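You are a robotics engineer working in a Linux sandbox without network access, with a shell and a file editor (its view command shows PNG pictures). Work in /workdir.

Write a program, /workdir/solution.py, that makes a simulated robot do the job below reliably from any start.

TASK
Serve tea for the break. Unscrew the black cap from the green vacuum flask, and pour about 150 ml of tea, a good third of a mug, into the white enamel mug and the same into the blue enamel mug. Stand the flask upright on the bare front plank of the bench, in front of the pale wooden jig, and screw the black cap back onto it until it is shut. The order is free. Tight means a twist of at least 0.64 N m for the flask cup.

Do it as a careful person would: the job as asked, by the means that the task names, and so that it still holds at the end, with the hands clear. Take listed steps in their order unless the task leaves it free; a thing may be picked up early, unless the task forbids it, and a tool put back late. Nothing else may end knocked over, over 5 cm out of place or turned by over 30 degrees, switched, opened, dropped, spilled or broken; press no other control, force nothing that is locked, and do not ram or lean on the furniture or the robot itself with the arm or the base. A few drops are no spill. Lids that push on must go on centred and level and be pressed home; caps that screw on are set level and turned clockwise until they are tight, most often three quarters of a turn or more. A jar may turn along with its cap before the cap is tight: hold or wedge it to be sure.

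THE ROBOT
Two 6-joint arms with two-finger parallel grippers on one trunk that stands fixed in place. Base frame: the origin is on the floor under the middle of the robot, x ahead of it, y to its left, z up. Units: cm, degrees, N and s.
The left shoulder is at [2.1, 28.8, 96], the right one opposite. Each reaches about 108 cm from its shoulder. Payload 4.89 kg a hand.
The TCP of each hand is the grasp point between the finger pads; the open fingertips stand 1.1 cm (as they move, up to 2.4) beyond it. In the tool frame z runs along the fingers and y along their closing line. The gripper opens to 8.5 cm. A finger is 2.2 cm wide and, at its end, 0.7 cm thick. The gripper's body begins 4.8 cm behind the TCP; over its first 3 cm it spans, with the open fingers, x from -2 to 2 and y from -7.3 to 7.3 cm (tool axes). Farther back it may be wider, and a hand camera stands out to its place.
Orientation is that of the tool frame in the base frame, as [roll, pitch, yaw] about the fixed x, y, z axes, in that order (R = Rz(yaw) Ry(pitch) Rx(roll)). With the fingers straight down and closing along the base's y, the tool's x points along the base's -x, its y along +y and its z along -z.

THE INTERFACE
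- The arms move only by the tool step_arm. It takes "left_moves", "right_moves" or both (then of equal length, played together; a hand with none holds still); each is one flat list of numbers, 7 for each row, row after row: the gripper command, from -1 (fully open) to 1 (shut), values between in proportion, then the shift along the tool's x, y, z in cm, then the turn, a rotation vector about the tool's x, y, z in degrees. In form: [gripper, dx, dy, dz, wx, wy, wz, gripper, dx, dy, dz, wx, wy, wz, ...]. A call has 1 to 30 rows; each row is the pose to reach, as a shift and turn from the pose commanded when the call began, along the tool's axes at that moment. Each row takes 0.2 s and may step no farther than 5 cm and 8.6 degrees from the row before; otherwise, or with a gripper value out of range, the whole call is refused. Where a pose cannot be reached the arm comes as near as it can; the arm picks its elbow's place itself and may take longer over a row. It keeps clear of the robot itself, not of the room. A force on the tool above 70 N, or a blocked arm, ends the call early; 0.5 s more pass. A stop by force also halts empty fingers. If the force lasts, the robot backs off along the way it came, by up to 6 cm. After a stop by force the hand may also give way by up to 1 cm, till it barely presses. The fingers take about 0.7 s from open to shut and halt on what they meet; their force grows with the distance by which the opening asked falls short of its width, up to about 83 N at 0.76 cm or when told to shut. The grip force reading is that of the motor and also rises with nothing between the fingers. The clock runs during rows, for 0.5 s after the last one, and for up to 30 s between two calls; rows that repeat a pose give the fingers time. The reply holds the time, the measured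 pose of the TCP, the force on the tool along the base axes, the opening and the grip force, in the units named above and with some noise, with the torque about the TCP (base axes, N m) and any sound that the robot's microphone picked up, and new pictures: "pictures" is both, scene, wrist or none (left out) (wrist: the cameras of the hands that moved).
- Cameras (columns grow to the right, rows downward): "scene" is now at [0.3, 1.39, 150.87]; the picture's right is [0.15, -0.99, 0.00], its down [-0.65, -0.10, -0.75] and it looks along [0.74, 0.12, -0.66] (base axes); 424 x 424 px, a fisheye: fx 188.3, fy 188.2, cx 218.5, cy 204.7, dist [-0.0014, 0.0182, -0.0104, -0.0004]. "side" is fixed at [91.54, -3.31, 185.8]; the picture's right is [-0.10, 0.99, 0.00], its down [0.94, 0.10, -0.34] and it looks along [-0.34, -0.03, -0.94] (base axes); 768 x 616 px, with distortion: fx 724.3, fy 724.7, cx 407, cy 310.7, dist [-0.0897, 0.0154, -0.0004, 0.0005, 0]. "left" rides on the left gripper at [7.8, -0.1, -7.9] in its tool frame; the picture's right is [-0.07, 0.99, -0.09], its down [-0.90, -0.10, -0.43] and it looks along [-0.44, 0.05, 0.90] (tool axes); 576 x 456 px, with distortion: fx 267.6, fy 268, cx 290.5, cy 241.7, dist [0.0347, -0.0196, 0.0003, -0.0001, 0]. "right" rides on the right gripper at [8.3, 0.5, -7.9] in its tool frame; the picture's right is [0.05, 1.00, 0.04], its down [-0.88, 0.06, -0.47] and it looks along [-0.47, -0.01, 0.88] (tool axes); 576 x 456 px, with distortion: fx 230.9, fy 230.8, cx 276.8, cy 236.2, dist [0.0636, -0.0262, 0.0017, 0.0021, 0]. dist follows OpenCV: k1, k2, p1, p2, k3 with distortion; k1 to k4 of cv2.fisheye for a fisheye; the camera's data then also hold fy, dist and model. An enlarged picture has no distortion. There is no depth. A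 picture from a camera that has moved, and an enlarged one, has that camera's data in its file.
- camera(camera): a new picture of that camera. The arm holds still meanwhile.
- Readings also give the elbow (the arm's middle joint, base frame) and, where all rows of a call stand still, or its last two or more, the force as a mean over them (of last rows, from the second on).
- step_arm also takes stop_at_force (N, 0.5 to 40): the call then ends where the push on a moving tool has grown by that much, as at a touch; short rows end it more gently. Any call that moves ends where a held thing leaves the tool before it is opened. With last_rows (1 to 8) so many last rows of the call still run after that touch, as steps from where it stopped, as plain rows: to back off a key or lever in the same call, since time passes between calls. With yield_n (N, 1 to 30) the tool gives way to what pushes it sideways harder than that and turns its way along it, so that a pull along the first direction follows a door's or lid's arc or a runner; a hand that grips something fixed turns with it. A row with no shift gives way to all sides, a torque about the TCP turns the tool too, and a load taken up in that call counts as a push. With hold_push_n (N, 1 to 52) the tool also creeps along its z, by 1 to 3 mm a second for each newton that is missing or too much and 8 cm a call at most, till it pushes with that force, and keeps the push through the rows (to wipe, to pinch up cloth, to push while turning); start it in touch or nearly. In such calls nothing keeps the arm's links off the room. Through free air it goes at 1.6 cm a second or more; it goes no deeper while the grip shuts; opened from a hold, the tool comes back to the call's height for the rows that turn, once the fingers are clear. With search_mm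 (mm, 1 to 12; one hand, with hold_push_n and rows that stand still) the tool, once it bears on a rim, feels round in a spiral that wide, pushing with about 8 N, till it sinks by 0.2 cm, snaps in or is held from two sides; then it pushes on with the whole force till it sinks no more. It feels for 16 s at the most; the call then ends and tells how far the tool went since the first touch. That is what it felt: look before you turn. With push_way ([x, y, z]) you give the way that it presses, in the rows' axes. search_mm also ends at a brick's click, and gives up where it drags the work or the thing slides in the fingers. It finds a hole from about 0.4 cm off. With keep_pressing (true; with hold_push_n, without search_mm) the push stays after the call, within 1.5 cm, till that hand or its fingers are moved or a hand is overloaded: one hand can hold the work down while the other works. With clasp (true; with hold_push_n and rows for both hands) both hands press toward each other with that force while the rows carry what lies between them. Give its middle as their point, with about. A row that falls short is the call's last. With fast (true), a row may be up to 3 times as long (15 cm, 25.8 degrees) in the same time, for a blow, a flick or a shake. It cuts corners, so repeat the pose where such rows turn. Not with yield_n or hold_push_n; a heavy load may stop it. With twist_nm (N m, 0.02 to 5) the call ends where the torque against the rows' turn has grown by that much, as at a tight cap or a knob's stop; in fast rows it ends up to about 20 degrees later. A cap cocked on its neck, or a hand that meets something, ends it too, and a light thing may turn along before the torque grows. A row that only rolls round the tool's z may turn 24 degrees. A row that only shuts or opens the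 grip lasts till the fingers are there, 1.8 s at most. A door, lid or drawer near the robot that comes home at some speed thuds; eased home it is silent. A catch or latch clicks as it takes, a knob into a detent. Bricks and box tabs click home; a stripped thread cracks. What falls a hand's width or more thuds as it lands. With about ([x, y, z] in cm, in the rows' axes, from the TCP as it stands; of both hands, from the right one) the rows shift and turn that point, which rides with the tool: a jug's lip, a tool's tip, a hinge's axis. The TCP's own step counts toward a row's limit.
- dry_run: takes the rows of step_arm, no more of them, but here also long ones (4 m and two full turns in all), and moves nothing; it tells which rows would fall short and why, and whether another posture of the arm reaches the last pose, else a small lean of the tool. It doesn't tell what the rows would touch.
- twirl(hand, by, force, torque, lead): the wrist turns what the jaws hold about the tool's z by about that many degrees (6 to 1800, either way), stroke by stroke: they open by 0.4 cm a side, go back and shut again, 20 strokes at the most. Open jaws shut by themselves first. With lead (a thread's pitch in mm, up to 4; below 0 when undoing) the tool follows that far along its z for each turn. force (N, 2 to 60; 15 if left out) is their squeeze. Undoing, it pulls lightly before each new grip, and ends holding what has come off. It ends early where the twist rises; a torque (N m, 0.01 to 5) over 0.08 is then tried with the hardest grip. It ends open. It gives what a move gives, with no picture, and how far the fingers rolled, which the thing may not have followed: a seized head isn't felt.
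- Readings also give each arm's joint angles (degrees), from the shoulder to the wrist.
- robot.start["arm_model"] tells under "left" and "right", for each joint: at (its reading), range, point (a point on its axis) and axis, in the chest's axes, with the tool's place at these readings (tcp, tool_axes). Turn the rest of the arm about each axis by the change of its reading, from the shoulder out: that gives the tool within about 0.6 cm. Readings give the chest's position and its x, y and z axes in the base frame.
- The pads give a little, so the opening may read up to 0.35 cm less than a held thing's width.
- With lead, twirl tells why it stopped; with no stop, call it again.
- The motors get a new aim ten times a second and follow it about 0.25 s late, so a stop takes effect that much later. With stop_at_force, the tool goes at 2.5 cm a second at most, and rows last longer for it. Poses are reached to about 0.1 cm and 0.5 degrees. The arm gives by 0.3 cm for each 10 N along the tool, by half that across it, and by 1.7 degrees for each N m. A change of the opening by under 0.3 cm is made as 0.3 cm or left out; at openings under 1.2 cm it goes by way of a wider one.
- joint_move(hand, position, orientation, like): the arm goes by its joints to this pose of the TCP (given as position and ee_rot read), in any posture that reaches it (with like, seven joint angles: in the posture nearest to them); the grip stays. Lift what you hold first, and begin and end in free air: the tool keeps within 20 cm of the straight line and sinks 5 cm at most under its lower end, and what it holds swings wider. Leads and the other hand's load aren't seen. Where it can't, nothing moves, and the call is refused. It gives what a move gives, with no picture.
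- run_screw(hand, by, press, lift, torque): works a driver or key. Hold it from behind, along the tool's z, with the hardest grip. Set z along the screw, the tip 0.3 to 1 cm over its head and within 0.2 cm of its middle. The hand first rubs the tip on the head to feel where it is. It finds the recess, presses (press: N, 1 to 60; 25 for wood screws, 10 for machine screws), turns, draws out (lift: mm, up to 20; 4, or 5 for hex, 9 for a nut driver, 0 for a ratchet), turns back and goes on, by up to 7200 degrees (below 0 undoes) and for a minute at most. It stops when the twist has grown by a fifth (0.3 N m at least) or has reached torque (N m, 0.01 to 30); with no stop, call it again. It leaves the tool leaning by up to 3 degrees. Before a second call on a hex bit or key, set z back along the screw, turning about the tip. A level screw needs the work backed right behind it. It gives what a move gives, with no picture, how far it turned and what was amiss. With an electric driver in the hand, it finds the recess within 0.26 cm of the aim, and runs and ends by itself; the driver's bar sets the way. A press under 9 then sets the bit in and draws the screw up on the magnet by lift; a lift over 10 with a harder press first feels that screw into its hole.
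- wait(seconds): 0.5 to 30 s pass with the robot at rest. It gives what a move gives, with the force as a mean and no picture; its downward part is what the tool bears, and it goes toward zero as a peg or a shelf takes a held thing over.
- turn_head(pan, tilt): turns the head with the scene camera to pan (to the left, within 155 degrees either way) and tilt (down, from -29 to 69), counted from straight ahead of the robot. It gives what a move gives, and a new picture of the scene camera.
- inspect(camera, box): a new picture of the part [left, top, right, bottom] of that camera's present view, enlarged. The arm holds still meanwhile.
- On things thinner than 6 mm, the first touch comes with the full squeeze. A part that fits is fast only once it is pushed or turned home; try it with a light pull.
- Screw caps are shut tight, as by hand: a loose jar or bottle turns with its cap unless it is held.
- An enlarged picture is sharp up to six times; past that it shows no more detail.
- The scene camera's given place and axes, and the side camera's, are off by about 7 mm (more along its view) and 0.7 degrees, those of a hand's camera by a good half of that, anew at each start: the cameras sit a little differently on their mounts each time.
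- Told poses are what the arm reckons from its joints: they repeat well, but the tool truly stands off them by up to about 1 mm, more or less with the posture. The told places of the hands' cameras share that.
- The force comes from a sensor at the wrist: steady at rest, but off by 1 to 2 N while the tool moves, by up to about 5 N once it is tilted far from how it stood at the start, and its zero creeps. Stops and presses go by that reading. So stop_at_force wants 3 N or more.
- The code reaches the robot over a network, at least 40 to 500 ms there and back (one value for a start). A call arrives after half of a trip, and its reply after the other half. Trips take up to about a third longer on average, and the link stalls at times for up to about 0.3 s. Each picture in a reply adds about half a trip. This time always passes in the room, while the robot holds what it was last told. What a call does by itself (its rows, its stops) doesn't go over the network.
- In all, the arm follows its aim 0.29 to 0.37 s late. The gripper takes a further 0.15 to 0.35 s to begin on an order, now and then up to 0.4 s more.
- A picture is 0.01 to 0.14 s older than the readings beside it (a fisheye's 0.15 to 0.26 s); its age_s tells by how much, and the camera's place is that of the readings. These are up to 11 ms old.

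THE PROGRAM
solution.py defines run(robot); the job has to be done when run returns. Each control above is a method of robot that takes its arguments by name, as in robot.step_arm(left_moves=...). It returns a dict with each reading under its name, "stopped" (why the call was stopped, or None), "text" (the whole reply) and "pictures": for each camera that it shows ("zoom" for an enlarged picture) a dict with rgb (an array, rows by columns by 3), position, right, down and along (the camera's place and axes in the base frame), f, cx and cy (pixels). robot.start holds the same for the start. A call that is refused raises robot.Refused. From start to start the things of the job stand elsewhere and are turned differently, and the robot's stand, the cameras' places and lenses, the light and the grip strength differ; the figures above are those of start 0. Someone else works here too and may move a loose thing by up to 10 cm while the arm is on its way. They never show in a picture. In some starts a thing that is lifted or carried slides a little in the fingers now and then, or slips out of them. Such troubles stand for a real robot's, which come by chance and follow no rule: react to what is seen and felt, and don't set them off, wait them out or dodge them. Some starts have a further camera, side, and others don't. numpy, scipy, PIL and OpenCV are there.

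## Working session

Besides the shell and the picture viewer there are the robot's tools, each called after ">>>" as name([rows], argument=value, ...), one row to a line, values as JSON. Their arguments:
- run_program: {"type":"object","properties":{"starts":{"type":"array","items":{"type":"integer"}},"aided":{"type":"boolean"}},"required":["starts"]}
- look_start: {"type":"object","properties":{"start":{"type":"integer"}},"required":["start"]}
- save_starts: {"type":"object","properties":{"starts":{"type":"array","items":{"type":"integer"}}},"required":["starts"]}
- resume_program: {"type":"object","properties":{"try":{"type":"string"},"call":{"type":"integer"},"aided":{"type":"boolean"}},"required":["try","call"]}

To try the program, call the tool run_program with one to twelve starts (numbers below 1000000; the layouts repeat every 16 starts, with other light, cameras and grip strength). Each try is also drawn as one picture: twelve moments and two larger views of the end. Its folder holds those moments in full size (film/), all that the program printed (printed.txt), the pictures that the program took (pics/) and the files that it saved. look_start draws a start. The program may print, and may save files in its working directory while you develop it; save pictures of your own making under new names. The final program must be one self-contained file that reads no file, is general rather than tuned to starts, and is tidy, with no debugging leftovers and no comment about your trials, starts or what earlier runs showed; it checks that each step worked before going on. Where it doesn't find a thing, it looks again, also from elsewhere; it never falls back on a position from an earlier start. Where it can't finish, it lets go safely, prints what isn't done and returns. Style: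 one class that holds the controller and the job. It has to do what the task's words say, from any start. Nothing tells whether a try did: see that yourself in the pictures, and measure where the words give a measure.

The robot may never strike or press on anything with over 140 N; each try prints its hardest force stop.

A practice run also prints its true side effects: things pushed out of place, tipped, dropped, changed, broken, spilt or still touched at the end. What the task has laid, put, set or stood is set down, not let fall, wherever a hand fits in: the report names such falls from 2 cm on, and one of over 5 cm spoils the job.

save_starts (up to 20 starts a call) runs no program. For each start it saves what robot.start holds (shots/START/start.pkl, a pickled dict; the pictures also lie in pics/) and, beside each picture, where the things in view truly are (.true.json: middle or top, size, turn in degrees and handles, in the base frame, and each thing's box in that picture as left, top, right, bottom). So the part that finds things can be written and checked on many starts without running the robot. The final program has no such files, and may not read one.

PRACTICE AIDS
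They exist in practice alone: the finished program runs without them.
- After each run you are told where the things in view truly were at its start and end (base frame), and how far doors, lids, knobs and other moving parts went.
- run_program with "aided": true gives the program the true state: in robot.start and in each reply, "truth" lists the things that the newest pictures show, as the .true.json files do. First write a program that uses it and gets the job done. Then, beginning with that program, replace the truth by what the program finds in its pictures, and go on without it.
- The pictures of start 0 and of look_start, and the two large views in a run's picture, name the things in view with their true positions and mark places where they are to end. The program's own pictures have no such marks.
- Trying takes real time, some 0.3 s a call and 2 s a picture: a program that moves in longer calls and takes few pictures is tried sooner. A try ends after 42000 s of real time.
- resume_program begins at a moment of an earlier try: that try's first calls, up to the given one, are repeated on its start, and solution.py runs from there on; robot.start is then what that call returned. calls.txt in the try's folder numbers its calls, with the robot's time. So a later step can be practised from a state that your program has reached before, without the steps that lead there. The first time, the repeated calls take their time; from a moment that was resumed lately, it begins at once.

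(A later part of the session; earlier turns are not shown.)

```bash
cd /workdir/dev && wc -l tea.py && sed -n 1,420p tea.py
```

```text
798 tea.py
"""Serve tea: open the vacuum flask, pour two mugs, cap the flask and stand it on the plank.

One hand, the holder, grips the flask from the side and pours; the other, the capper, works
the cap from above. Units are cm, degrees, N, N m, s and ml. Poses are 4 x 4 matrices in the
base frame; a flask's pose has its origin in the middle of the foot and z along its axis.
"""
import math

import cv2
import numpy as np
from scipy import ndimage
from scipy.optimize import least_squares
from scipy.spatial import ConvexHull
from scipy.spatial.transform import Rotation

AHEAD, LEFT, UP = np.eye(3)
SIDE = {"left": 1, "right": -1}
OTHER = {"left": "right", "right": "left"}

# The arm: sideways offset of the wrist, its two links, and the stretch at a well bent elbow.
WRIST_OFFSET, WRIST_LINK, TOOL_LENGTH, EASY_STRETCH = 13.4, 10.0, 24.2, 79.3

# The flask's parts as (height, radius) rings about its axis, and the mug.
BODY = [(1.35, 3.72), (18.9, 3.72), (19.35, 3.4)]
NECK = [(15.0, 2.6), (25.3, 2.6)]
CAP = [(19.85, 3.65), (26.5, 3.65)]
LIP_HEIGHT, LIP_RADIUS = NECK[1]
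FOOT_RADIUS, CAP_SEAT = 3.8, CAP[0][0]
MUG_HEIGHT, MUG_DEPTH, RIM_RADIUS, WALL_RADIUS = 8.0, 7.6, 4.3, 4.05
PLANK_THICKNESS = 2.8

# How the job is done.
SERVING, ENOUGH = 150.0, 130.0
TIGHT, TIGHTENING = 0.64, 1.1
GRIP_HEIGHT, GRIP_PITCH, CAP_GRIP_HEIGHT, CAP_CARRY_HEIGHT = 13.0, 5.0, 23.0, 31.0
HOVER, MUG_ROOM = 1.6, 14.0
LOOK_TILT, LOOK_TURN, DRY_TILT, MAX_TILT = 25.0, 30.0, 66.0, 108.0


# ---------------------------------------------------------------- geometry

def heading(angle):
    return np.array([math.cos(math.radians(angle)), math.sin(math.radians(angle)), 0.0])


def bearing(vector):
    return math.degrees(math.atan2(vector[1], vector[0]))


def circle(count):
    return np.array([heading(360 * k / count) for k in range(count)])


def shift(vector):
    pose = np.eye(4)
    pose[:3, 3] = vector
    return pose


def turn(axis, angle):
    pose = np.eye(4)
    pose[:3, :3] = Rotation.from_rotvec(np.radians(angle) * axis).as_matrix()
    return pose


def place(pose):
    return pose[:3, 3]


def rotvec(pose):
    return np.degrees(Rotation.from_matrix(pose[:3, :3]).as_rotvec())


def pointing(pitch):
    """A tool whose fingers point ahead and down by pitch, with its camera on top."""
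    return turn(LEFT, 90 + pitch) @ turn(UP, 180)


def apart(point, start, end=None):
    """Level distance of a point from another one, or from a stretch."""
    offset = (point - start)[:2]
    if end is not None:
        way = (end - start)[:2]
        offset = offset - way * np.clip(offset @ way / (way @ way + 1e-9), 0, 1)
    return float(np.linalg.norm(offset))


def eased(steps):
    """Shares of a way that start and end softly and never grow by over 1 / steps."""
    count = max(1, math.ceil(steps * math.pi / 2))
    return (1 - np.cos(np.linspace(0, math.pi, count + 1)[1:])) / 2


def glide(start, end, stride=4.0):
    """Poses on the straight way between two poses."""
    way, twist = place(end) - place(start), rotvec(np.linalg.inv(start) @ end)
    steps = max(np.linalg.norm(way) / stride, np.linalg.norm(twist) / 7.5)
    return [shift(way * share) @ start @ turn(twist, share) for share in eased(steps)]


def pour_pose(mug, toward, tilt):
    """The flask tilted toward a mug: its foot skims the bench and its lip ends over the middle.

    While nearly upright it is also turned about its axis, so that the holder's camera sees the mug.
    """
    cos, sin = heading(tilt)[:2]
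    height = max(MUG_HEIGHT + 1.5 + 5 * max(cos, 0),
                 HOVER + LIP_HEIGHT * cos + (FOOT_RADIUS - LIP_RADIUS) * sin)
    distance = np.interp(tilt, [0, LOOK_TILT, 60], [MUG_ROOM + 0.5, 21, 23])
    short = max(0.3, distance - LIP_HEIGHT * sin - LIP_RADIUS * cos)
    look = LOOK_TURN * np.interp(tilt, [LOOK_TILT, DRY_TILT], [1, 0])
    return (shift(mug) @ turn(UP, toward) @ shift([-short, 0, height]) @ turn(LEFT, tilt)
            @ shift([-LIP_RADIUS, 0, -LIP_HEIGHT]) @ turn(UP, -np.sign(toward) * (90 - look)))


# ---------------------------------------------------------------- vision

def camera_axes(picture):
    return np.array([picture["right"], picture["down"], picture["along"]])


def project(picture, points):
    seen = (points - picture["position"]) @ camera_axes(picture).T
    x, y = (seen[..., k] / np.maximum(seen[..., 2], 1e-3) for k in (0, 1))
    k = picture.get("dist")
    if picture.get("model") == "fisheye":
        radius = np.hypot(x, y) + 1e-9
        angle = np.arctan(radius)
        scale = angle * np.polyval([*k[3::-1], 1], angle ** 2) / radius
        x, y = x * scale, y * scale
    elif k is not None:
        square = x * x + y * y
        scale = np.polyval([k[4], k[1], k[0], 1], np.minimum(square, 3))
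        x, y = (x * scale + 2 * k[2] * x * y + k[3] * (square + 2 * x * x),
                y * scale + 2 * k[3] * x * y + k[2] * (square + 2 * y * y))
    return np.stack([picture["f"] * x + picture["cx"],
                     picture.get("fy", picture["f"]) * y + picture["cy"]], -1)


def unproject(picture, pixels):
    """Pixels as points on the camera's undistorted plane at distance 1."""
    lens = np.array([[picture["f"], 0, picture["cx"]],
                     [0, picture.get("fy", picture["f"]), picture["cy"]], [0, 0, 1.0]])
    model = cv2.fisheye if picture.get("model") == "fisheye" else cv2
    dist = np.asarray(picture.get("dist", np.zeros(5)), float)
    return model.undistortPoints(np.ascontiguousarray(pixels[:, None]), lens, dist)[:, 0]


def sample(image, pixels):
    """The image at a grid of pixels; not a number outside it."""
    pixels = np.clip(pixels, -9, 9999).astype(np.float32)
    return cv2.remap(image.astype(np.float32), pixels[..., 0], pixels[..., 1], cv2.INTER_LINEAR,
                     borderValue=(math.nan,) * 3)


def shade(picture, points):
    """Log brightness at a grid of points in the room."""
    return np.log(sample(picture["rgb"][..., :2].mean(2), project(picture, points)) + 12)


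def green_outline(picture):
    """Outline of the largest green patch, on the camera's plane, or None."""
    rgb = cv2.GaussianBlur(picture["rgb"].astype(np.float32), (0, 0), 0.8)
    green = (rgb[..., 1] - np.maximum(rgb[..., 0], rgb[..., 2])) / (rgb[..., 1] + 10)
    labels, count = ndimage.label(ndimage.binary_opening(green > 0.2, iterations=2))
    sizes = np.bincount(labels.ravel())[1:]
    if not count or sizes.max() < 150:
        return None
    core = labels == sizes.argmax() + 1
    patches = ndimage.binary_opening(green > 0.35 * np.median(green[core]), iterations=2)
    labels = ndimage.label(cv2.morphologyEx(np.uint8(patches), cv2.MORPH_CLOSE, np.ones((5, 5))))[0]
    patch = np.uint8(labels == np.bincount(labels[core]).argmax())
    contours = cv2.findContours(patch, cv2.RETR_EXTERNAL, cv2.CHAIN_APPROX_NONE)[0]
    pixels = max(contours, key=len)[:, 0].astype(float)
    outward = ndimage.gaussian_filter1d(pixels, 4, axis=0, order=1, mode="wrap")[:, ::-1] * [-1, 1]
    outward /= np.linalg.norm(outward, axis=1, keepdims=True) + 1e-9
    steps = np.arange(-1.5, 2.5 + 0.012 * math.sqrt(patch.sum()), 0.25)
    colours = sample(rgb, pixels[:, None] + steps[:, None] * outward[:, None])
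    jumps = np.linalg.norm(colours[:, 4:] - colours[:, :-4], axis=2)
    pixels = (pixels + steps[2 + jumps.argmax(1), None] * outward)[np.isfinite(jumps).all(1)]
    return unproject(picture, pixels[::1 + len(pixels) // 300]) if len(pixels) > 30 else None


def outline_gaps(picture, outline, flask, cap_lift):
    """Pixels by which an outline lies outside the flask's green; cap_lift is None without cap."""
    def outside(rings, lift=0.0):
        points = np.concatenate([circle(36) * radius + UP * (h + lift) for h, radius in rings])
        seen = (points @ flask[:3, :3].T + place(flask) - picture["position"]) @ camera_axes(picture).T
        sides = ConvexHull(seen[:, :2] / np.maximum(seen[:, 2:], 0.3)).equations
        return (outline @ sides[:, :2].T + sides[:, 2]).max(1) * picture["f"]

    gaps = np.minimum(outside(BODY), outside(NECK))
    return gaps if cap_lift is None else np.maximum(gaps, -outside(CAP, cap_lift))


def robust_fit(gaps, guess, tolerance):
    """The values that close most of the gaps, and the share of gaps that they close."""
    values = least_squares(gaps, guess, loss="cauchy", f_scale=3 * tolerance, max_nfev=15).x
    fit = least_squares(gaps, values, loss="cauchy", f_scale=tolerance / 2, max_nfev=25)
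    return fit.x, np.mean(np.abs(fit.fun) < tolerance)


def find_flask(picture, cap_lift):
    """The foot of the flask where it stands upright in the picture, or None."""
    outline = green_outline(picture)
    if outline is None:
        return None
    rays = np.c_[outline, np.ones(len(outline))] @ camera_axes(picture)
    right, left = np.percentile([bearing(ray) for ray in rays], [5, 95])
    distance = BODY[0][1] / heading((left - right) / 2)[1]
    slope = np.max(rays[:, 2] / np.linalg.norm(rays[:, :2], axis=1))
    top = picture["position"] + distance * (heading((left + right) / 2) + slope * UP)
    guess = top - UP * (LIP_HEIGHT if cap_lift is None else BODY[2][0])
    change, share = robust_fit(
        lambda change: outline_gaps(picture, outline, shift(guess + change), cap_lift), np.zeros(3), 2)
    return guess + change if share > 0.5 else None


def find_held_flask(picture, flask, cap_lift):
    """The pose to which a held flask has slid and swivelled between the pads, or None."""
    def slid(values):
        return (flask @ shift(values[:3] + UP * GRIP_HEIGHT) @ turn(LEFT, values[3])
                @ shift(-UP * GRIP_HEIGHT))

    def gaps(values):
        return outline_gaps(picture, outline, slid(values), cap_lift)

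    outline = green_outline(picture)
    if outline is None:
        return None
    guesses = [np.array([0, 0, -drop, 0]) for drop in np.arange(0, 10, 0.5)]
    values, share = robust_fit(gaps, min(guesses, key=lambda g: np.log1p(gaps(g) ** 2 / 25).sum()), 2)
    return slid(values) if share > 0.3 else None


def find_rims(picture, middle, reach):
    """Likely middles of mug rims (dark rings, white within) at the height of middle, best first."""
    cell, border = 0.15, 34
    x, y = np.mgrid[-reach - 5:reach + 5:cell, -reach - 5:reach + 5:cell]
    points = middle + np.stack([x, y, 0 * x], -1)
    top, size = shade(picture, points), len(x) - 2 * border

    def beside(offset):
        row, column = border + np.round(offset[:2] / cell).astype(int)
        return top[row:row + size, column:column + size]

    score = 0
    for way in circle(40):
        ring = np.minimum(beside(way * (RIM_RADIUS - 0.08)), beside(way * (RIM_RADIUS + 0.08)))
        for weight, radius in ((0.6, RIM_RADIUS - 0.45), (0.4, RIM_RADIUS + 0.45)):
            score += weight / 40 * np.nan_to_num(np.clip((beside(way * radius) - ring) / 0.35, -0.3, 1))
    peaks = np.argwhere((score == ndimage.maximum_filter(score, 140)) & (score > 0.42))
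    return sorted(((score[i, j], points[i + border, j + border]) for i, j in peaks), key=lambda p: -p[0])


def fit_rim(picture, middle):
    """The exact middle of a rim that lies near the given one."""
    ways, radii = circle(90), RIM_RADIUS + np.arange(-0.8, 0.81, 0.05)
    spokes = ndimage.gaussian_filter1d(shade(picture, middle + ways[:, None] * radii[:, None]), 1.2)
    darkness = np.nan_to_num(np.minimum(spokes[:, :-12], spokes[:, 12:]) - spokes[:, 6:-6])
    ring = (ways * radii[6 + darkness.argmax(1), None])[darkness.max(1) > 0.12, :2]

    def gaps(values):
        return np.r_[np.linalg.norm(ring - values[:2], axis=1) - RIM_RADIUS - values[2], values[2]]

    values = robust_fit(gaps, np.zeros(3), 0.1)[0]
    return middle + [values[0], values[1], 0]


def tea_volume(picture, rim):
    """The tea in a mug, from where its far wall turns from white to brown; 0 if none shows."""
    away = bearing(rim - picture["position"])
    ways, depths = np.array([heading(away + a) for a in range(-30, 31, 2)]), np.arange(0.3, 7.6, 0.05)
    points = rim + ways[:, None] * WALL_RADIUS - depths[:, None] * UP
    sights = picture["position"] - points
    crossings = points + sights * (depths / sights[..., 2])[..., None]
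    wall = sample(picture["rgb"], project(picture, points))
    wall[np.linalg.norm(crossings - rim, axis=2) > WALL_RADIUS] = math.nan
    wall = ndimage.gaussian_filter1d(wall, 1, axis=1)
    brown = (wall[..., 0] - wall[..., 2]) / (wall[..., 0] + wall[..., 2] + 10)
    levels = []
    for browning, blue in zip(np.nan_to_num(brown[:, 10:] - brown[:, :-10]), wall[..., 2]):
        if browning.max() > 0.12:
            drop = np.nan_to_num(blue[3:-7] - blue[7:-3]) * (browning > browning.max() / 2)
            levels.append(MUG_DEPTH - depths[5 + drop.argmax()])
    return math.pi * WALL_RADIUS ** 2 * np.median(levels) if len(levels) > 8 else 0.0


def find_front_edge(picture, foot):
    """A point on the front edge of the plank on which foot stands, and the way inward from it."""
    depth, along = np.mgrid[-34:-1:0.25, -45:45:1.0]
    underside = foot - UP * PLANK_THICKNESS
    options = []
    for angle in np.arange(-20, 20.1, 0.5):
        strip = shade(picture, underside + depth[..., None] * heading(angle)
                      + along[..., None] * heading(angle + 90))
        jumps = np.nan_to_num(np.clip(strip[4:] - strip[:-4], 0, 1)).mean(1)
        options.append((jumps.max(), angle, depth[2 + jumps.argmax(), 0]))
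    jump, angle, offset = max(options)
    return (foot + offset * heading(angle), heading(angle)) if jump > 0.25 else None


# ---------------------------------------------------------------- controller and job

class TeaServer:
    def __init__(self, robot):
        self.robot = robot
        self.now = robot.start
        self.grip = {"left": -1, "right": -1}
        chest = np.array(self.now["chest axes"]).T
        self.bases = {hand: self.now["chest position"] + chest @ self.now["arm_model"][hand]["point"][0]
                      for hand in SIDE}
        self.holder = self.capper = None
        self.camera_error = None            # of the holder's camera, in its tool's axes
        self.foot = None                    # where the flask last stood
        self.mugs = {}                      # the middles of their feet, under "left" and "right"
        self.edge = self.inward = None      # the plank's front edge
        self.hold = None                    # the holder's pose in the frame of the held flask
        self.leaning = None                 # pour_pose's arguments while the flask is tilted
        self.cap_lift = 0.0                 # of the cap above its seat; None while it is off
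        self.cap_hold = None                # the capper's height over the foot of the held cap
        self.todo = ["unscrew the cap", "fill the left mug", "fill the right mug",
                     "screw the cap on tight", "stand the flask on the plank"]

    # ------------------------------------------------------------ arms

    def call(self, control, **arguments):
        self.now = getattr(self.robot, control)(**arguments)
        return self.now["stopped"]

    def tool(self, hand):
        pose = shift(self.now[f"{hand}_position"])
        pose[:3, :3] = Rotation.from_euler("xyz", self.now[f"{hand}_ee_rot"], degrees=True).as_matrix()
        return pose

    def follow(self, hand, poses, **options):
        """Take the tool through the poses; returns why it stopped early, if it did."""
        for first in range(0, len(poses), 30):
            steps = np.linalg.inv(self.tool(hand) if not first else poses[first - 1]) @ poses[first:first + 30]
            rows = [float(v) for step in steps for v in (self.grip[hand], *place(step), *rotvec(step))]
            if self.call("step_arm", **{f"{hand}_moves": rows}, **options):
                return self.now["stopped"]
        return None

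    def move(self, hand, pose, stride=4.0):
        """Go straight to a pose in free air, and make sure of being there."""
        for _ in range(3):
            stopped = self.follow(hand, glide(self.tool(hand), pose, stride))
            if stopped:
                raise RuntimeError(f"the {hand} hand was stopped: {stopped}")
            if np.linalg.norm(place(self.tool(hand)) - place(pose)) < 0.5:
                return
        raise RuntimeError(f"the {hand} hand cannot reach its aim")

    def lower(self, hand, free, feel, force=4):
        """Sink by free, then gently by up to feel; tells whether something bore the hand."""
        for depth, stride in ((free, 0.5), (feel, 0.15)):
            if depth > 0:
                start = self.tool(hand)
                drops = np.linspace(0, depth, math.ceil(depth / stride) + 1)[1:]
                if self.follow(hand, [shift(-UP * drop) @ start for drop in drops], stop_at_force=force):
                    return True
        return False

    def set_grip(self, hand, grip):
        self.grip[hand] = grip
        self.follow(hand, [self.tool(hand)])

    def grips(self, hand):
        """Whether the shut fingers have something as wide as the flask or its cap between them."""
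        return 6.2 < self.now[f"{hand}_opening"] < 8.0

    def strain(self, hand, pose):
        """A cost that is 0 while elbow and wrist are well bent in this pose, and grows as they straighten."""
        fingers = pose[:3, 2]
        wrist = place(pose) - TOOL_LENGTH * fingers - self.bases[hand]
        swing = math.degrees(math.asin(WRIST_OFFSET / max(WRIST_OFFSET, np.linalg.norm(wrist[:2]))))
        across = heading(bearing(wrist) + SIDE[hand] * swing + 90)
        link = np.cross(fingers, across) * (1 if fingers[2] > -0.9 else -1)
        bend = np.linalg.norm(link) + 1e-9
        stretch = np.linalg.norm(np.cross(wrist + WRIST_LINK * link / bend, across))
        return (max(0, stretch - EASY_STRETCH) / 0.4) ** 2 + (max(0, 0.6 - bend) / 0.09) ** 2

    # ------------------------------------------------------------ looking

    def zoom(self, scene, point, half):
        """An enlarged part of the scene picture."""
        u, v = np.clip(project(scene, point), half, len(scene["rgb"]) - half)
        box = [int(u - half), int(v - half), int(u + half), int(v + half)]
        return self.robot.inspect(camera="scene", box=box)["pictures"]["zoom"]

    def survey(self):
        """Find the flask, the plank's edge and both mugs with the head's camera."""
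        for pan, tilt in ((0, 38), (15, 45), (-15, 30)):
            self.call("turn_head", pan=pan, tilt=tilt)
            scene = self.now["pictures"]["scene"]
            wide = self.zoom(scene, np.add(scene["position"], scene["along"]), 120)
            foot = find_flask(wide, self.cap_lift)
            if foot is not None:
                foot = find_flask(self.zoom(scene, foot + UP * GRIP_HEIGHT, 36), self.cap_lift)
            edge = None if foot is None else find_front_edge(wide, foot)
            if edge is None:
                continue
            self.foot, (self.edge, self.inward) = foot, edge
            rims, mugs = [], []
            for y in (-48, -16, 16, 48):
                middle = self.on_plank(14, y) + UP * MUG_HEIGHT
                rims += find_rims(self.zoom(scene, middle, 45), middle, 18)
            for _, rim in sorted(rims, key=lambda found: -found[0]):
                if self.depth(rim) > 0 and all(apart(rim, mug) > 11 for mug in mugs):
                    mugs.append(rim - UP * MUG_HEIGHT)
            if len(mugs) >= 2:
                self.mugs = dict(zip(("right", "left"), sorted(mugs[:2], key=lambda mug: mug[1])))
                return
        raise RuntimeError("the flask and the two mugs are not all to be seen")

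    def snapshot(self):
        """A new picture of the holder's camera, with its place corrected."""
        picture = dict(self.robot.camera(camera=self.holder)["pictures"][self.holder])
        error = np.zeros(3) if self.camera_error is None else self.camera_error
```

```bash
cd /workdir/dev && sed -n 420,1000p tea.py
```

```text
        error = np.zeros(3) if self.camera_error is None else self.camera_error
        picture["position"] = picture["position"] + self.tool(self.holder)[:3, :3] @ error
        return picture

    def watch_mugs(self, picture):
        """Renew the places of the mugs that this picture shows from near by; returns their names."""
        seen = []
        for name, mug in self.mugs.items():
            if apart(mug, picture["position"]) < 42:
                rims = [rim for _, rim in find_rims(picture, mug + UP * MUG_HEIGHT, 12)
                        if apart(rim, mug) < apart(rim, self.mugs[OTHER[name]])]
                if rims:
                    self.mugs[name] = fit_rim(picture, rims[0]) - UP * MUG_HEIGHT
                    seen.append(name)
        return seen

    def sight_flask(self):
        """Renew the place of the standing flask by the holder's camera; returns by how much."""
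        picture = self.snapshot()
        foot = find_flask(picture, self.cap_lift)
        if foot is None:
            return math.inf
        change, self.foot = apart(foot, self.foot), foot
        for point in (self.edge, *self.mugs.values()):
            point[2] = foot[2]
        self.watch_mugs(picture)
        return change

    def calibrate(self):
        """Learn how the holder's camera sits, from where it sees the flask with the hand swung."""
        axes, feet = [], []
        for swing, roll in ((-18, 20), (0, -20), (18, 20), (0, 0)):
            self.move(self.holder, self.facing(self.foot) @ turn(UP, swing)
                      @ shift([-7.5, 0, GRIP_HEIGHT + 2]) @ pointing(GRIP_PITCH) @ turn(UP, roll))
            axes.append(np.c_[np.eye(3), -self.tool(self.holder)[:3, :3]])
            feet.append(find_flask(self.snapshot(), self.cap_lift))
            if feet[-1] is None or apart(feet[-1], self.foot) > 1.5:
                return
        values, scatter = np.linalg.lstsq(np.vstack(axes), np.hstack(feet), rcond=None)[:2]
        if scatter[0] < 0.2:
            self.camera_error = values[3:]

    def still_held(self, picture):
        """Whether the flask sits in the fingers as before; if not, its new seat is noted."""
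        expected = self.flask()
        seen = find_held_flask(picture, expected, self.cap_lift)
        if seen is None:
            self.hold = None
            return False
        ends = np.array([[0, 0, GRIP_HEIGHT, 1], [0, 0, LIP_HEIGHT, 1]]).T
        if np.linalg.norm((seen - expected) @ ends, axis=0).max() < 0.6 and self.grips(self.holder):
            return True
        self.hold = np.linalg.inv(seen) @ self.tool(self.holder)
        return False

    # ------------------------------------------------------------ planning

    def flask(self):
        return self.tool(self.holder) @ np.linalg.inv(self.hold)

    def depth(self, point):
        """How far a point lies behind the plank's front edge."""
        return (point - self.edge) @ self.inward

    def on_plank(self, depth, y):
        along = np.cross(UP, self.inward)
        point = self.edge + depth * self.inward
        return point + along * (y - point[1]) / along[1]

    def room(self, start, end=None):
        return min(apart(mug, start, end) for mug in self.mugs.values())

    def facing(self, foot):
        """An upright flask with its x along the way that the holder's fingers best point."""
        return shift(foot) @ turn(UP, 0.8 * bearing(foot - self.bases[self.holder]))

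    def holder_strain(self, flask):
        return self.strain(self.holder, flask @ shift(UP * GRIP_HEIGHT) @ pointing(GRIP_PITCH))

    def passes_mugs(self, start, end):
        """Whether the flask can skim the bench from start to end without nearing a mug."""
        return all(apart(mug, start, end) > min(MUG_ROOM - 1, apart(mug, start) - 0.3)
                   for mug in self.mugs.values())

    def best_spot(self, cost):
        """The least cost of the places on and just before the plank, and that place."""
        spots = [self.on_plank(depth, y) for depth in range(-6, 15) for y in range(-76, 77, 2)]
        return min(((cost(spot), spot) for spot in spots), key=lambda option: option[0])

    def flask_spot(self, start, for_capping):
        """Cost and place to stand the flask, or to hold it within the capper's reach."""
        def cost(spot):
            if self.room(spot) < MUG_ROOM - 1 or (self.depth(spot) < 7.5 and not for_capping):
                return math.inf
            strain = self.holder_strain(self.facing(spot))
            if for_capping:
                strain += self.strain(self.capper, self.over(spot, CAP_CARRY_HEIGHT))
            return (strain + max(0, 10 - self.depth(spot)) + max(0, MUG_ROOM + 2 - self.room(spot))
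                    + 0.05 * apart(spot, start) + (0 if self.passes_mugs(start, spot) else 20))

        return self.best_spot(cost)

    def cap_spot(self):
        """Cost and place to rest the cap: on the capper's side, out of the pouring's way."""
        def cost(spot):
            beyond = SIDE[self.capper] * (spot - self.mugs[self.capper])[1]
            if self.depth(spot) < 6 or beyond < 19:
                return math.inf
            return (self.strain(self.capper, self.over(spot, CAP_CARRY_HEIGHT))
                    + abs(10 - self.depth(spot)) + 0.1 * abs(beyond - 24))

        return self.best_spot(cost)

    def pour_way(self, name, start):
        """Cost and heading in which to tilt the flask, from between the mugs, toward this one."""
        mug, other = self.mugs[name], self.mugs[OTHER[name]]

        def cost(toward):
            poses = [pour_pose(mug, toward, tilt) for tilt in (0, LOOK_TILT, DRY_TILT, 100)]
            stand, tail = place(poses[0]), place(poses[-1])
            hand = (mug + tail) / 2
            room = min(apart(other, stand, tail), apart(other, hand, hand - 30 * poses[-1][:3, 0]))
            if room < MUG_ROOM - 1.5 or self.depth(tail) > 26:
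                return math.inf
            askew = bearing(poses[1][:3, 0]) - bearing(self.facing(stand)[:3, 0])
            return (max(0, 6 - self.depth(stand)) + max(0, MUG_ROOM + 1 - room) + (askew / 30) ** 2
                    + max(map(self.holder_strain, poses)) + (0 if self.passes_mugs(start, stand) else 20))

        return min((cost(toward), toward) for toward in SIDE[name] * np.arange(30, 151, 3))

    @staticmethod
    def chosen(option, what):
        cost, choice = option
        if cost == math.inf:
            raise RuntimeError(f"there is no reachable {what}")
        return choice

    def choose_hands(self):
        """Give the flask to the hand for which capping and both pours come easier."""
        costs = {}
        for self.holder, self.capper in OTHER.items():
            cost, spot = self.flask_spot(self.foot, for_capping=True)
            costs[self.holder] = (cost + self.cap_spot()[0]
                                  + sum(self.pour_way(name, spot)[0] for name in self.mugs))
        self.holder = self.chosen(min((cost, hand) for hand, cost in costs.items()), "way to do the job")
        self.capper = OTHER[self.holder]

    # ------------------------------------------------------------ the flask

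    def take_flask(self):
        """Near the standing flask in steps, looking at each, and grip it."""
        steps = (18, 7.5, 0)
        step = 0
        for _ in range(16):
            grasp = shift([-steps[step], 0, GRIP_HEIGHT + steps[step] / 6]) @ pointing(GRIP_PITCH)
            self.move(self.holder, self.facing(self.foot) @ grasp, 1.5 if step == 2 else 4)
            change = self.sight_flask()
            if step == 1 and change < 2 and self.camera_error is None:
                self.calibrate()
            elif change > (4, 2, 0.7)[step]:
                self.move(self.holder, self.tool(self.holder) @ shift(UP * (steps[step] - steps[0])))
                step = 0
                if change == math.inf:
                    self.look_around()
            elif step < 2:
                step += 1
            else:
                self.set_grip(self.holder, 1)
                if self.grips(self.holder):
                    foot = place(np.linalg.inv(self.tool(self.holder)) @ shift(self.foot)) * [1, 0, 1]
                    self.hold = pointing(GRIP_PITCH) @ shift(-foot)
                    return
                self.set_grip(self.holder, -1)
                step = 0
        raise RuntimeError("the flask could not be gripped")

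    def look_around(self):
        """Take the empty holder out of the head's view and find everything anew."""
        self.move(self.holder, shift(UP * 10) @ self.tool(self.holder))
        self.move(self.holder, shift([52, 55 * SIDE[self.holder], self.foot[2] + 25]) @ pointing(GRIP_PITCH))
        self.survey()

    def guide(self, flasks):
        """Take the flask through these poses, then look; returns the picture if it is still well held."""
        stopped = self.follow(self.holder, [flask @ self.hold for flask in flasks])
        picture = self.snapshot()
        return picture if self.still_held(picture) and not stopped else None

    def carry(self, goal):
        """Carry the upright flask just above the bench, or over the mugs where they are in the way."""
        start = self.flask()
        height = HOVER if self.passes_mugs(place(start), place(goal)) else MUG_HEIGHT + 3
        lifted, arrived = (shift(UP * (self.foot[2] + height - pose[2, 3])) @ pose for pose in (start, goal))
        if start[2, 3] < lifted[2, 3] - 0.5 and not self.guide(glide(start, lifted, height / 3)):
            return None
        picture = self.guide(glide(self.flask(), arrived, 3))
        if picture:
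            self.watch_mugs(picture)
        return picture

    def lean(self, mug, toward, tilt):
        """Tilt the flask along its pouring path."""
        before = math.degrees(math.acos(min(1, self.flask()[2, 2])))
        self.leaning = (mug, toward) if tilt else None
        path = glide(self.flask(), pour_pose(mug, toward, before), 1.5)
        path += [pour_pose(mug, toward, before + (tilt - before) * share)
                 for share in eased(abs(tilt - before) / 6)]
        return self.guide(path)

    def set_down(self):
        """Lower the held flask until the bench bears it."""
        return self.lower(self.holder, self.flask()[2, 3] - self.foot[2] - 0.5, 1.3)

    def bring(self, for_capping):
        """Stand the flask, still held, on a fitting place; tells whether it stayed well held."""
        if self.leaning and not self.lean(*self.leaning, 0):
            return False
        spot = self.chosen(self.flask_spot(place(self.flask()), for_capping), "place for the flask")
        if not self.carry(self.facing(spot)):
            return False
        return self.set_down() or for_capping

    def stand_flask(self):
        """Stand the flask on the plank, let go and draw back."""
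        for _ in range(4):
            if self.hold is None or self.bring(for_capping=False):
                break
        else:
            raise RuntimeError("the flask could not be stood on the plank")
        self.foot = np.r_[place(self.tool(self.holder))[:2], self.foot[2]]
        self.hold = self.leaning = None
        self.set_grip(self.holder, -1)
        self.move(self.holder, self.tool(self.holder) @ shift(UP * -14), 2)

    def regrip(self):
        self.stand_flask()
        self.take_flask()

    def present(self):
        """Hold the flask upright where the capper reaches it."""
        for _ in range(5):
            if self.bring(for_capping=True):
                return
            self.regrip()
        raise RuntimeError("the flask keeps slipping")

    # ------------------------------------------------------------ the cap

    @staticmethod
    def over(point, height, angle=180):
        """The capper pointing down at this height over a point."""
        return shift(point + UP * height) @ turn(UP, angle) @ pointing(90)

    def uncap(self):
        """Unscrew the cap and rest it on the plank, still held."""
        self.present()
        foot, angle = place(self.flask()), bearing(-self.flask()[:3, 0])
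        for height in (16, 6):
            self.move(self.capper, self.over(foot - AHEAD * (height - 6), CAP_GRIP_HEIGHT + height, angle))
        if self.lower(self.capper, 6, 0, force=8):
            raise RuntimeError("the fingers do not go over the cap")
        self.set_grip(self.capper, 1)
        for _ in range(3):
            if "come off" in (self.call("twirl", hand=self.capper, by=-900, force=60, torque=3, lead=-3) or ""):
                break
        else:
            raise RuntimeError("the cap does not come off")
        self.cap_lift, self.cap_hold = None, CAP_GRIP_HEIGHT - CAP_SEAT
        self.move(self.capper, shift(UP * 7) @ self.tool(self.capper), 1.2)
        self.rest_cap()
        self.todo.remove("unscrew the cap")

    def rest_cap(self):
        spot, start = self.chosen(self.cap_spot(), "place for the cap"), self.tool(self.capper)
        angle = bearing(start[:3, 0])
        self.move(self.capper, self.over(spot, start[2, 3] - spot[2], angle), 3)
        self.move(self.capper, self.over(spot, self.cap_hold + 3, angle), 3)
        if not (self.lower(self.capper, 2.3, 1.5) and self.grips(self.capper)):
            raise RuntimeError("the cap is lost")
        self.cap_hold = self.tool(self.capper)[2, 3] - spot[2]

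    def recap(self):
        """Set the cap level on the neck and screw it tight."""
        self.present()
        foot, start = place(self.flask()), self.tool(self.capper)
        above = self.over(foot, LIP_HEIGHT + 2 + self.cap_hold, bearing(start[:3, 0]))
        self.move(self.capper, shift(UP * (above[2, 3] - start[2, 3])) @ start, 3)
        self.move(self.capper, above, 3)
        self.move(self.capper, above)
        self.lower(self.capper, LIP_HEIGHT - CAP_SEAT + 0.4, 2)
        self.call("twirl", hand=self.capper, by=900, force=60, torque=TIGHTENING, lead=3)
        self.cap_lift, self.cap_hold = 0.0, None
        self.set_grip(self.capper, -1)
        self.move(self.capper, shift(UP * 7) @ self.tool(self.capper), 2)
        self.move(self.capper, shift([-20, 15 * SIDE[self.capper], 5]) @ self.tool(self.capper))
        self.todo.remove("screw the cap on tight")

    # ------------------------------------------------------------ pouring

    def face_mug(self, name):
        """Lean the flask to where the holder's camera looks into the mug; returns that picture."""
        for _ in range(10):
            mug = self.mugs[name]
            if self.leaning and apart(mug, self.leaning[0]) < 2.5:
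                picture = self.lean(mug, self.leaning[1], LOOK_TILT)
                if picture and name not in self.watch_mugs(picture):
                    self.stand_flask()
                    self.look_around()
                    self.take_flask()
                elif picture and apart(self.mugs[name], self.leaning[0]) < 2.5:
                    return picture
            elif self.leaning:
                picture = self.lean(*self.leaning, 0)
            else:
                start = place(self.flask())
                toward = self.chosen(self.pour_way(name, start), f"way to pour into the {name} mug")
                stand = pour_pose(mug, toward, 0)
                distance = apart(start, place(stand))
                halt = 9 / distance if distance > 14 else 0
                picture = self.carry(shift((start - place(stand)) * halt) @ stand)
                if picture and not halt:
                    self.leaning = (mug, toward)
            if not picture:
                self.regrip()
        raise RuntimeError(f"the flask could not be brought to the {name} mug")

    def weigh(self):
        """The time, and the holder's load in ml of tea from a zero that lasts while it rests."""
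        self.follow(self.holder, [self.tool(self.holder)])
        return self.now["clock"], -self.now[f"{self.holder}_mean force"][2] / 0.00981

    def dose(self, amount):
        return 0

    def serve(self, name):
        """Pour into a mug, and top it up until the level is seen to be right."""
        poured = 0.0
        for _ in range(5):
            picture = self.face_mug(name)
            volume = tea_volume(picture, self.mugs[name] + UP * MUG_HEIGHT) or poured
            if volume > ENOUGH:
                print(f"The {name} mug holds about {volume:.0f} ml.")
                self.todo.remove(f"fill the {name} mug")
                return
            if self.lean(self.mugs[name], self.leaning[1], DRY_TILT):
                poured = volume + self.dose(SERVING - volume)
                if self.lean(*self.leaning, DRY_TILT):
                    continue
            self.regrip()
        raise RuntimeError(f"the {name} mug does not fill")

    # ------------------------------------------------------------ the job

    def do_job(self):
        for hand in SIDE:
            self.move(hand, self.over(np.array([45, 35 * SIDE[hand], 0]), 130))
        self.survey()
        self.choose_hands()
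        ready = shift([min(55, self.foot[0] - 21), self.foot[1] + 10 * SIDE[self.holder], self.foot[2] + 24])
        self.call("joint_move", hand=self.holder, position=place(ready).tolist(),
                  orientation=[180, GRIP_PITCH - 90, 0], like=[10, 20, 0, 110, 40, -80, 0])
        self.take_flask()
        self.uncap()
        for name in (self.holder, self.capper):
            self.serve(name)
        self.recap()
        self.stand_flask()
        self.todo.remove("stand the flask on the plank")

    def run(self):
        try:
            self.do_job()
        except (RuntimeError, self.robot.Refused) as error:
            print(f"Giving up: {error}.")
        print(f"Not done: {', '.join(self.todo)}." if self.todo else "Tea is served.")


def run(robot):
    TeaServer(robot).run()
```

```bash
cd /workdir/dev && cat logtail.py d1.py show.py inhand.py p1.py; ls; ls ../runs
```

```text
import pickle, time, traceback
class Logged:
    def __init__(s,robot):
        s.r=robot; s.start=robot.start; s.Refused=robot.Refused; s.log=[]; s.S=None
    def __getattr__(s,name):
        f=getattr(s.r,name)
        def g(**kw):
            t=time.time(); tag='>'.join(fr.name for fr in traceback.extract_stack()[:-1] if hasattr(Dev,fr.name) and fr.name not in('run','do_job','call','follow'))
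            r=f(**kw); r['wall']=(t,time.time())
            import copy
            r['state']=copy.deepcopy({k:v for k,v in vars(s.S).items() if k not in('robot','now')})
            s.log.append((len(s.log)+1,name,tag,kw,r)); return r
        return g
def run(robot):
    L=Logged(robot); L.S=Dev(L)
    try: L.S.run()
    finally: pickle.dump(L.log,open('log.pkl','wb'))


class Dev(TeaServer):
    tested=False
    def dose(self,amount):
        if not self.tested:
            self.tested=True; H=self.holder
            for kind in ('roll','path'):
                out=[self.weigh()[1]]
                for k in range(1,5):
                    if kind=='roll': self.follow(H,[self.tool(H)@turn(UP,-2*np.sign(self.leaning[1])*(1 if k<3 else -1))])
                    else: self.follow(H,[pour_pose(*self.leaning,DRY_TILT+2-2*abs(k-1))@self.hold])
                    out.append(self.weigh()[1]); out.append(self.weigh()[1])
                print(kind,np.diff(out).round().astype(int))
        return amount
import sys
from ld import *
np.set_printoptions(precision=1,suppress=True,linewidth=250)
a,b=(int(sys.argv[2]),int(sys.argv[3])) if len(sys.argv)>3 else (0,9999)
for n,L in logs(sys.argv[1]):
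    print(n)
    for k,name,tag,kw,r in L:
        if not a<=k<=b: continue
        h=kw.get('hand') or ('left' if 'left_moves' in kw else 'right' if 'right_moves' in kw else r['state']['holder'])
        s=f"{k} {'' if name=='step_arm' else name} {'>'.join(tag.split('>')[-3:])}"
        if 'clock' in r and h and h+'_position' in r:
            s+=f" t{r['clock']} {h[0]} {np.array(r[h+'_position'])} F{np.array(r[h+'_force'])} Tz{r[h+'_ft_torque'][2]} o{r[h+'_opening']} e{r[h+'_joint angles'][3]:.0f} r{r[h+'_joint angles'][6]:.0f}"
            if r['stopped']: s+=' STOP '+r['stopped'][:90]
            if name=='twirl': s+=f" rolled {r.get('fingers rolled')} {r.get('strokes')}"
            s+=''.join(' !'+k for k in r if 'reach' in k or 'sound' in k or 'clear' in k)
        elif name=='camera' and '-c' not in sys.argv: continue
        print(s)
import sys
from ld import logs
from tea import *
np.set_printoptions(precision=2,suppress=True,linewidth=250)
def tool(r,h):
    p=shift(r[h+'_position']); p[:3,:3]=Rotation.from_euler('xyz',r[h+'_ee_rot'],degrees=True).as_matrix(); return p
def shots(L):
    last=None
    for i,(k,name,tag,kw,r) in enumerate(L):
        if 'left_position' in r: last=r
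        if name=='camera':
            st=r['state']; H=kw['camera']; pic=dict(r['pictures'][H]); T=tool(last,H)
            if st['camera_error'] is not None and H==st['holder']: pic['position']=pic['position']+T[:3,:3]@st['camera_error']
            yield k,tag,st,pic,T,r,last
if __name__=='__main__':
  for n,L in logs(sys.argv[1]):
    print(n,L[-1][4]['state']['camera_error'])
    for k,tag,st,pic,T,r,last in shots(L):
        f=[t for t in r.get('truth',[]) if t['name']=='vacuum flask']
        s=f"{k} {'>'.join(tag.split('>')[-3:-1])}"
        if st['hold'] is None:
            e=find_flask(pic,st['cap_lift'])
            if f and e is not None: s+=f" err {e+UP*12.65-f[0]['centre']}"
        else:
            fl=T@np.linalg.inv(st['hold']); I=np.linalg.inv(fl); e=find_held_flask(pic,fl,st['cap_lift'])
            if f: s+=f" true {place(I@shift(f[0]['centre']))-UP*12.65} tilt {f[0]['tilt']-math.degrees(math.acos(min(1,fl[2,2]))):.0f}"
            if e is not None: s+=f" seen {place(I@e@shift(UP*12.65))-UP*12.65} {rotvec(I@e)[1]:.1f} top {place(I@e@shift(UP*25))[:2]}"
        print(s)
import pickle,time
from lay import layout
import base
from tea import *
np.set_printoptions(precision=1,suppress=True)
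print(pointing(5)[:3,:3]-base.level_tool(0,5), Rotation.from_matrix(pointing(5)[:3,:3]).as_euler('xyz',degrees=True))
class R: pass
def setup(s):
    r=R(); r.start=pickle.load(open(f'/workdir/shots/{s}/start.pkl','rb'))
    T=layout(s); S=TeaServer(r)
    f=[t for t in T if t['name']=='vacuum flask'][0]; zb=f['foot_top_z'][0]
    ms=sorted([np.array([*t['centre'][:2],zb])-1.6*heading(t['yaw']) for t in T if 'mug' in t['name']],key=lambda m:m[1])
    B=[t for t in T if 'bench' in t['name']][0]
    S.inward=heading(B['yaw']+90); S.edge=np.array(B['top'])-13.9*S.inward; S.foot=np.array([*f['centre'][:2],zb]); S.mugs=dict(zip(('right','left'),ms))
    return S,r
if __name__=='__main__':
  for s in range(16):
    S,r=setup(s)
    t=time.time()
    try: S.choose_hands()
    except RuntimeError as e: print(s,e); continue
    c,w=S.flask_spot(S.foot,True); cc,cs=S.cap_spot()
    print(s,S.holder,'%.1fs'%(time.time()-t),'work %.1f'%c,w[:2],'d%.0f r%.1f'%(S.depth(w),S.room(w)),'cap %.1f'%cc,cs[:2])
    A={h:base.Arm(r.start['arm_model'][h],r.start['chest position'],r.start['chest axes']) for h in SIDE}
    P=S.over(w,31); print('     capper',A[S.capper].ik(P[:3,3],P[:3,:3],A[S.capper].at))
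    for n in (S.holder,S.capper):
        c,tw=S.pour_way(n,w); q=[10,20,110,40,-80,0]; out=[]
        for th in (0,25,66,100):
            P=pour_pose(S.mugs[n],tw,th)@shift(UP*13)@pointing(5); q=A[S.holder].ik(P[:3,3],P[:3,:3],q); out.append(q[2:].round().astype(int))
        w=place(pour_pose(S.mugs[n],tw,0))
        print('    ',n,'%.1f'%c,tw,'d%.0f'%S.depth(w),*out)
a6.py
base.py
d1.py
e1.py
e2.py
e3.py
e4.py
e5.py
e6.py
inhand.py
lab.py
lay.py
ld.py
logtail.py
m1.png
m2.png
mont.py
p1.py
show.py
t1.py
t2.py
t3.py
t4.py
t5.py
t6.py
t7.py
t8.py
tea.py
vis.py
vis2.py
002_start3
003_start3
004_start3
006_start1
006_start2
006_start4
007_start1
007_start3
007_start4
007_start9
008_start0
008_start1
008_start10
008_start11
008_start12
008_start13
008_start17
008_start2
008_start5
008_start6
008_start7
008_start8
009_start0
009_start10
009_start11
009_start7
```

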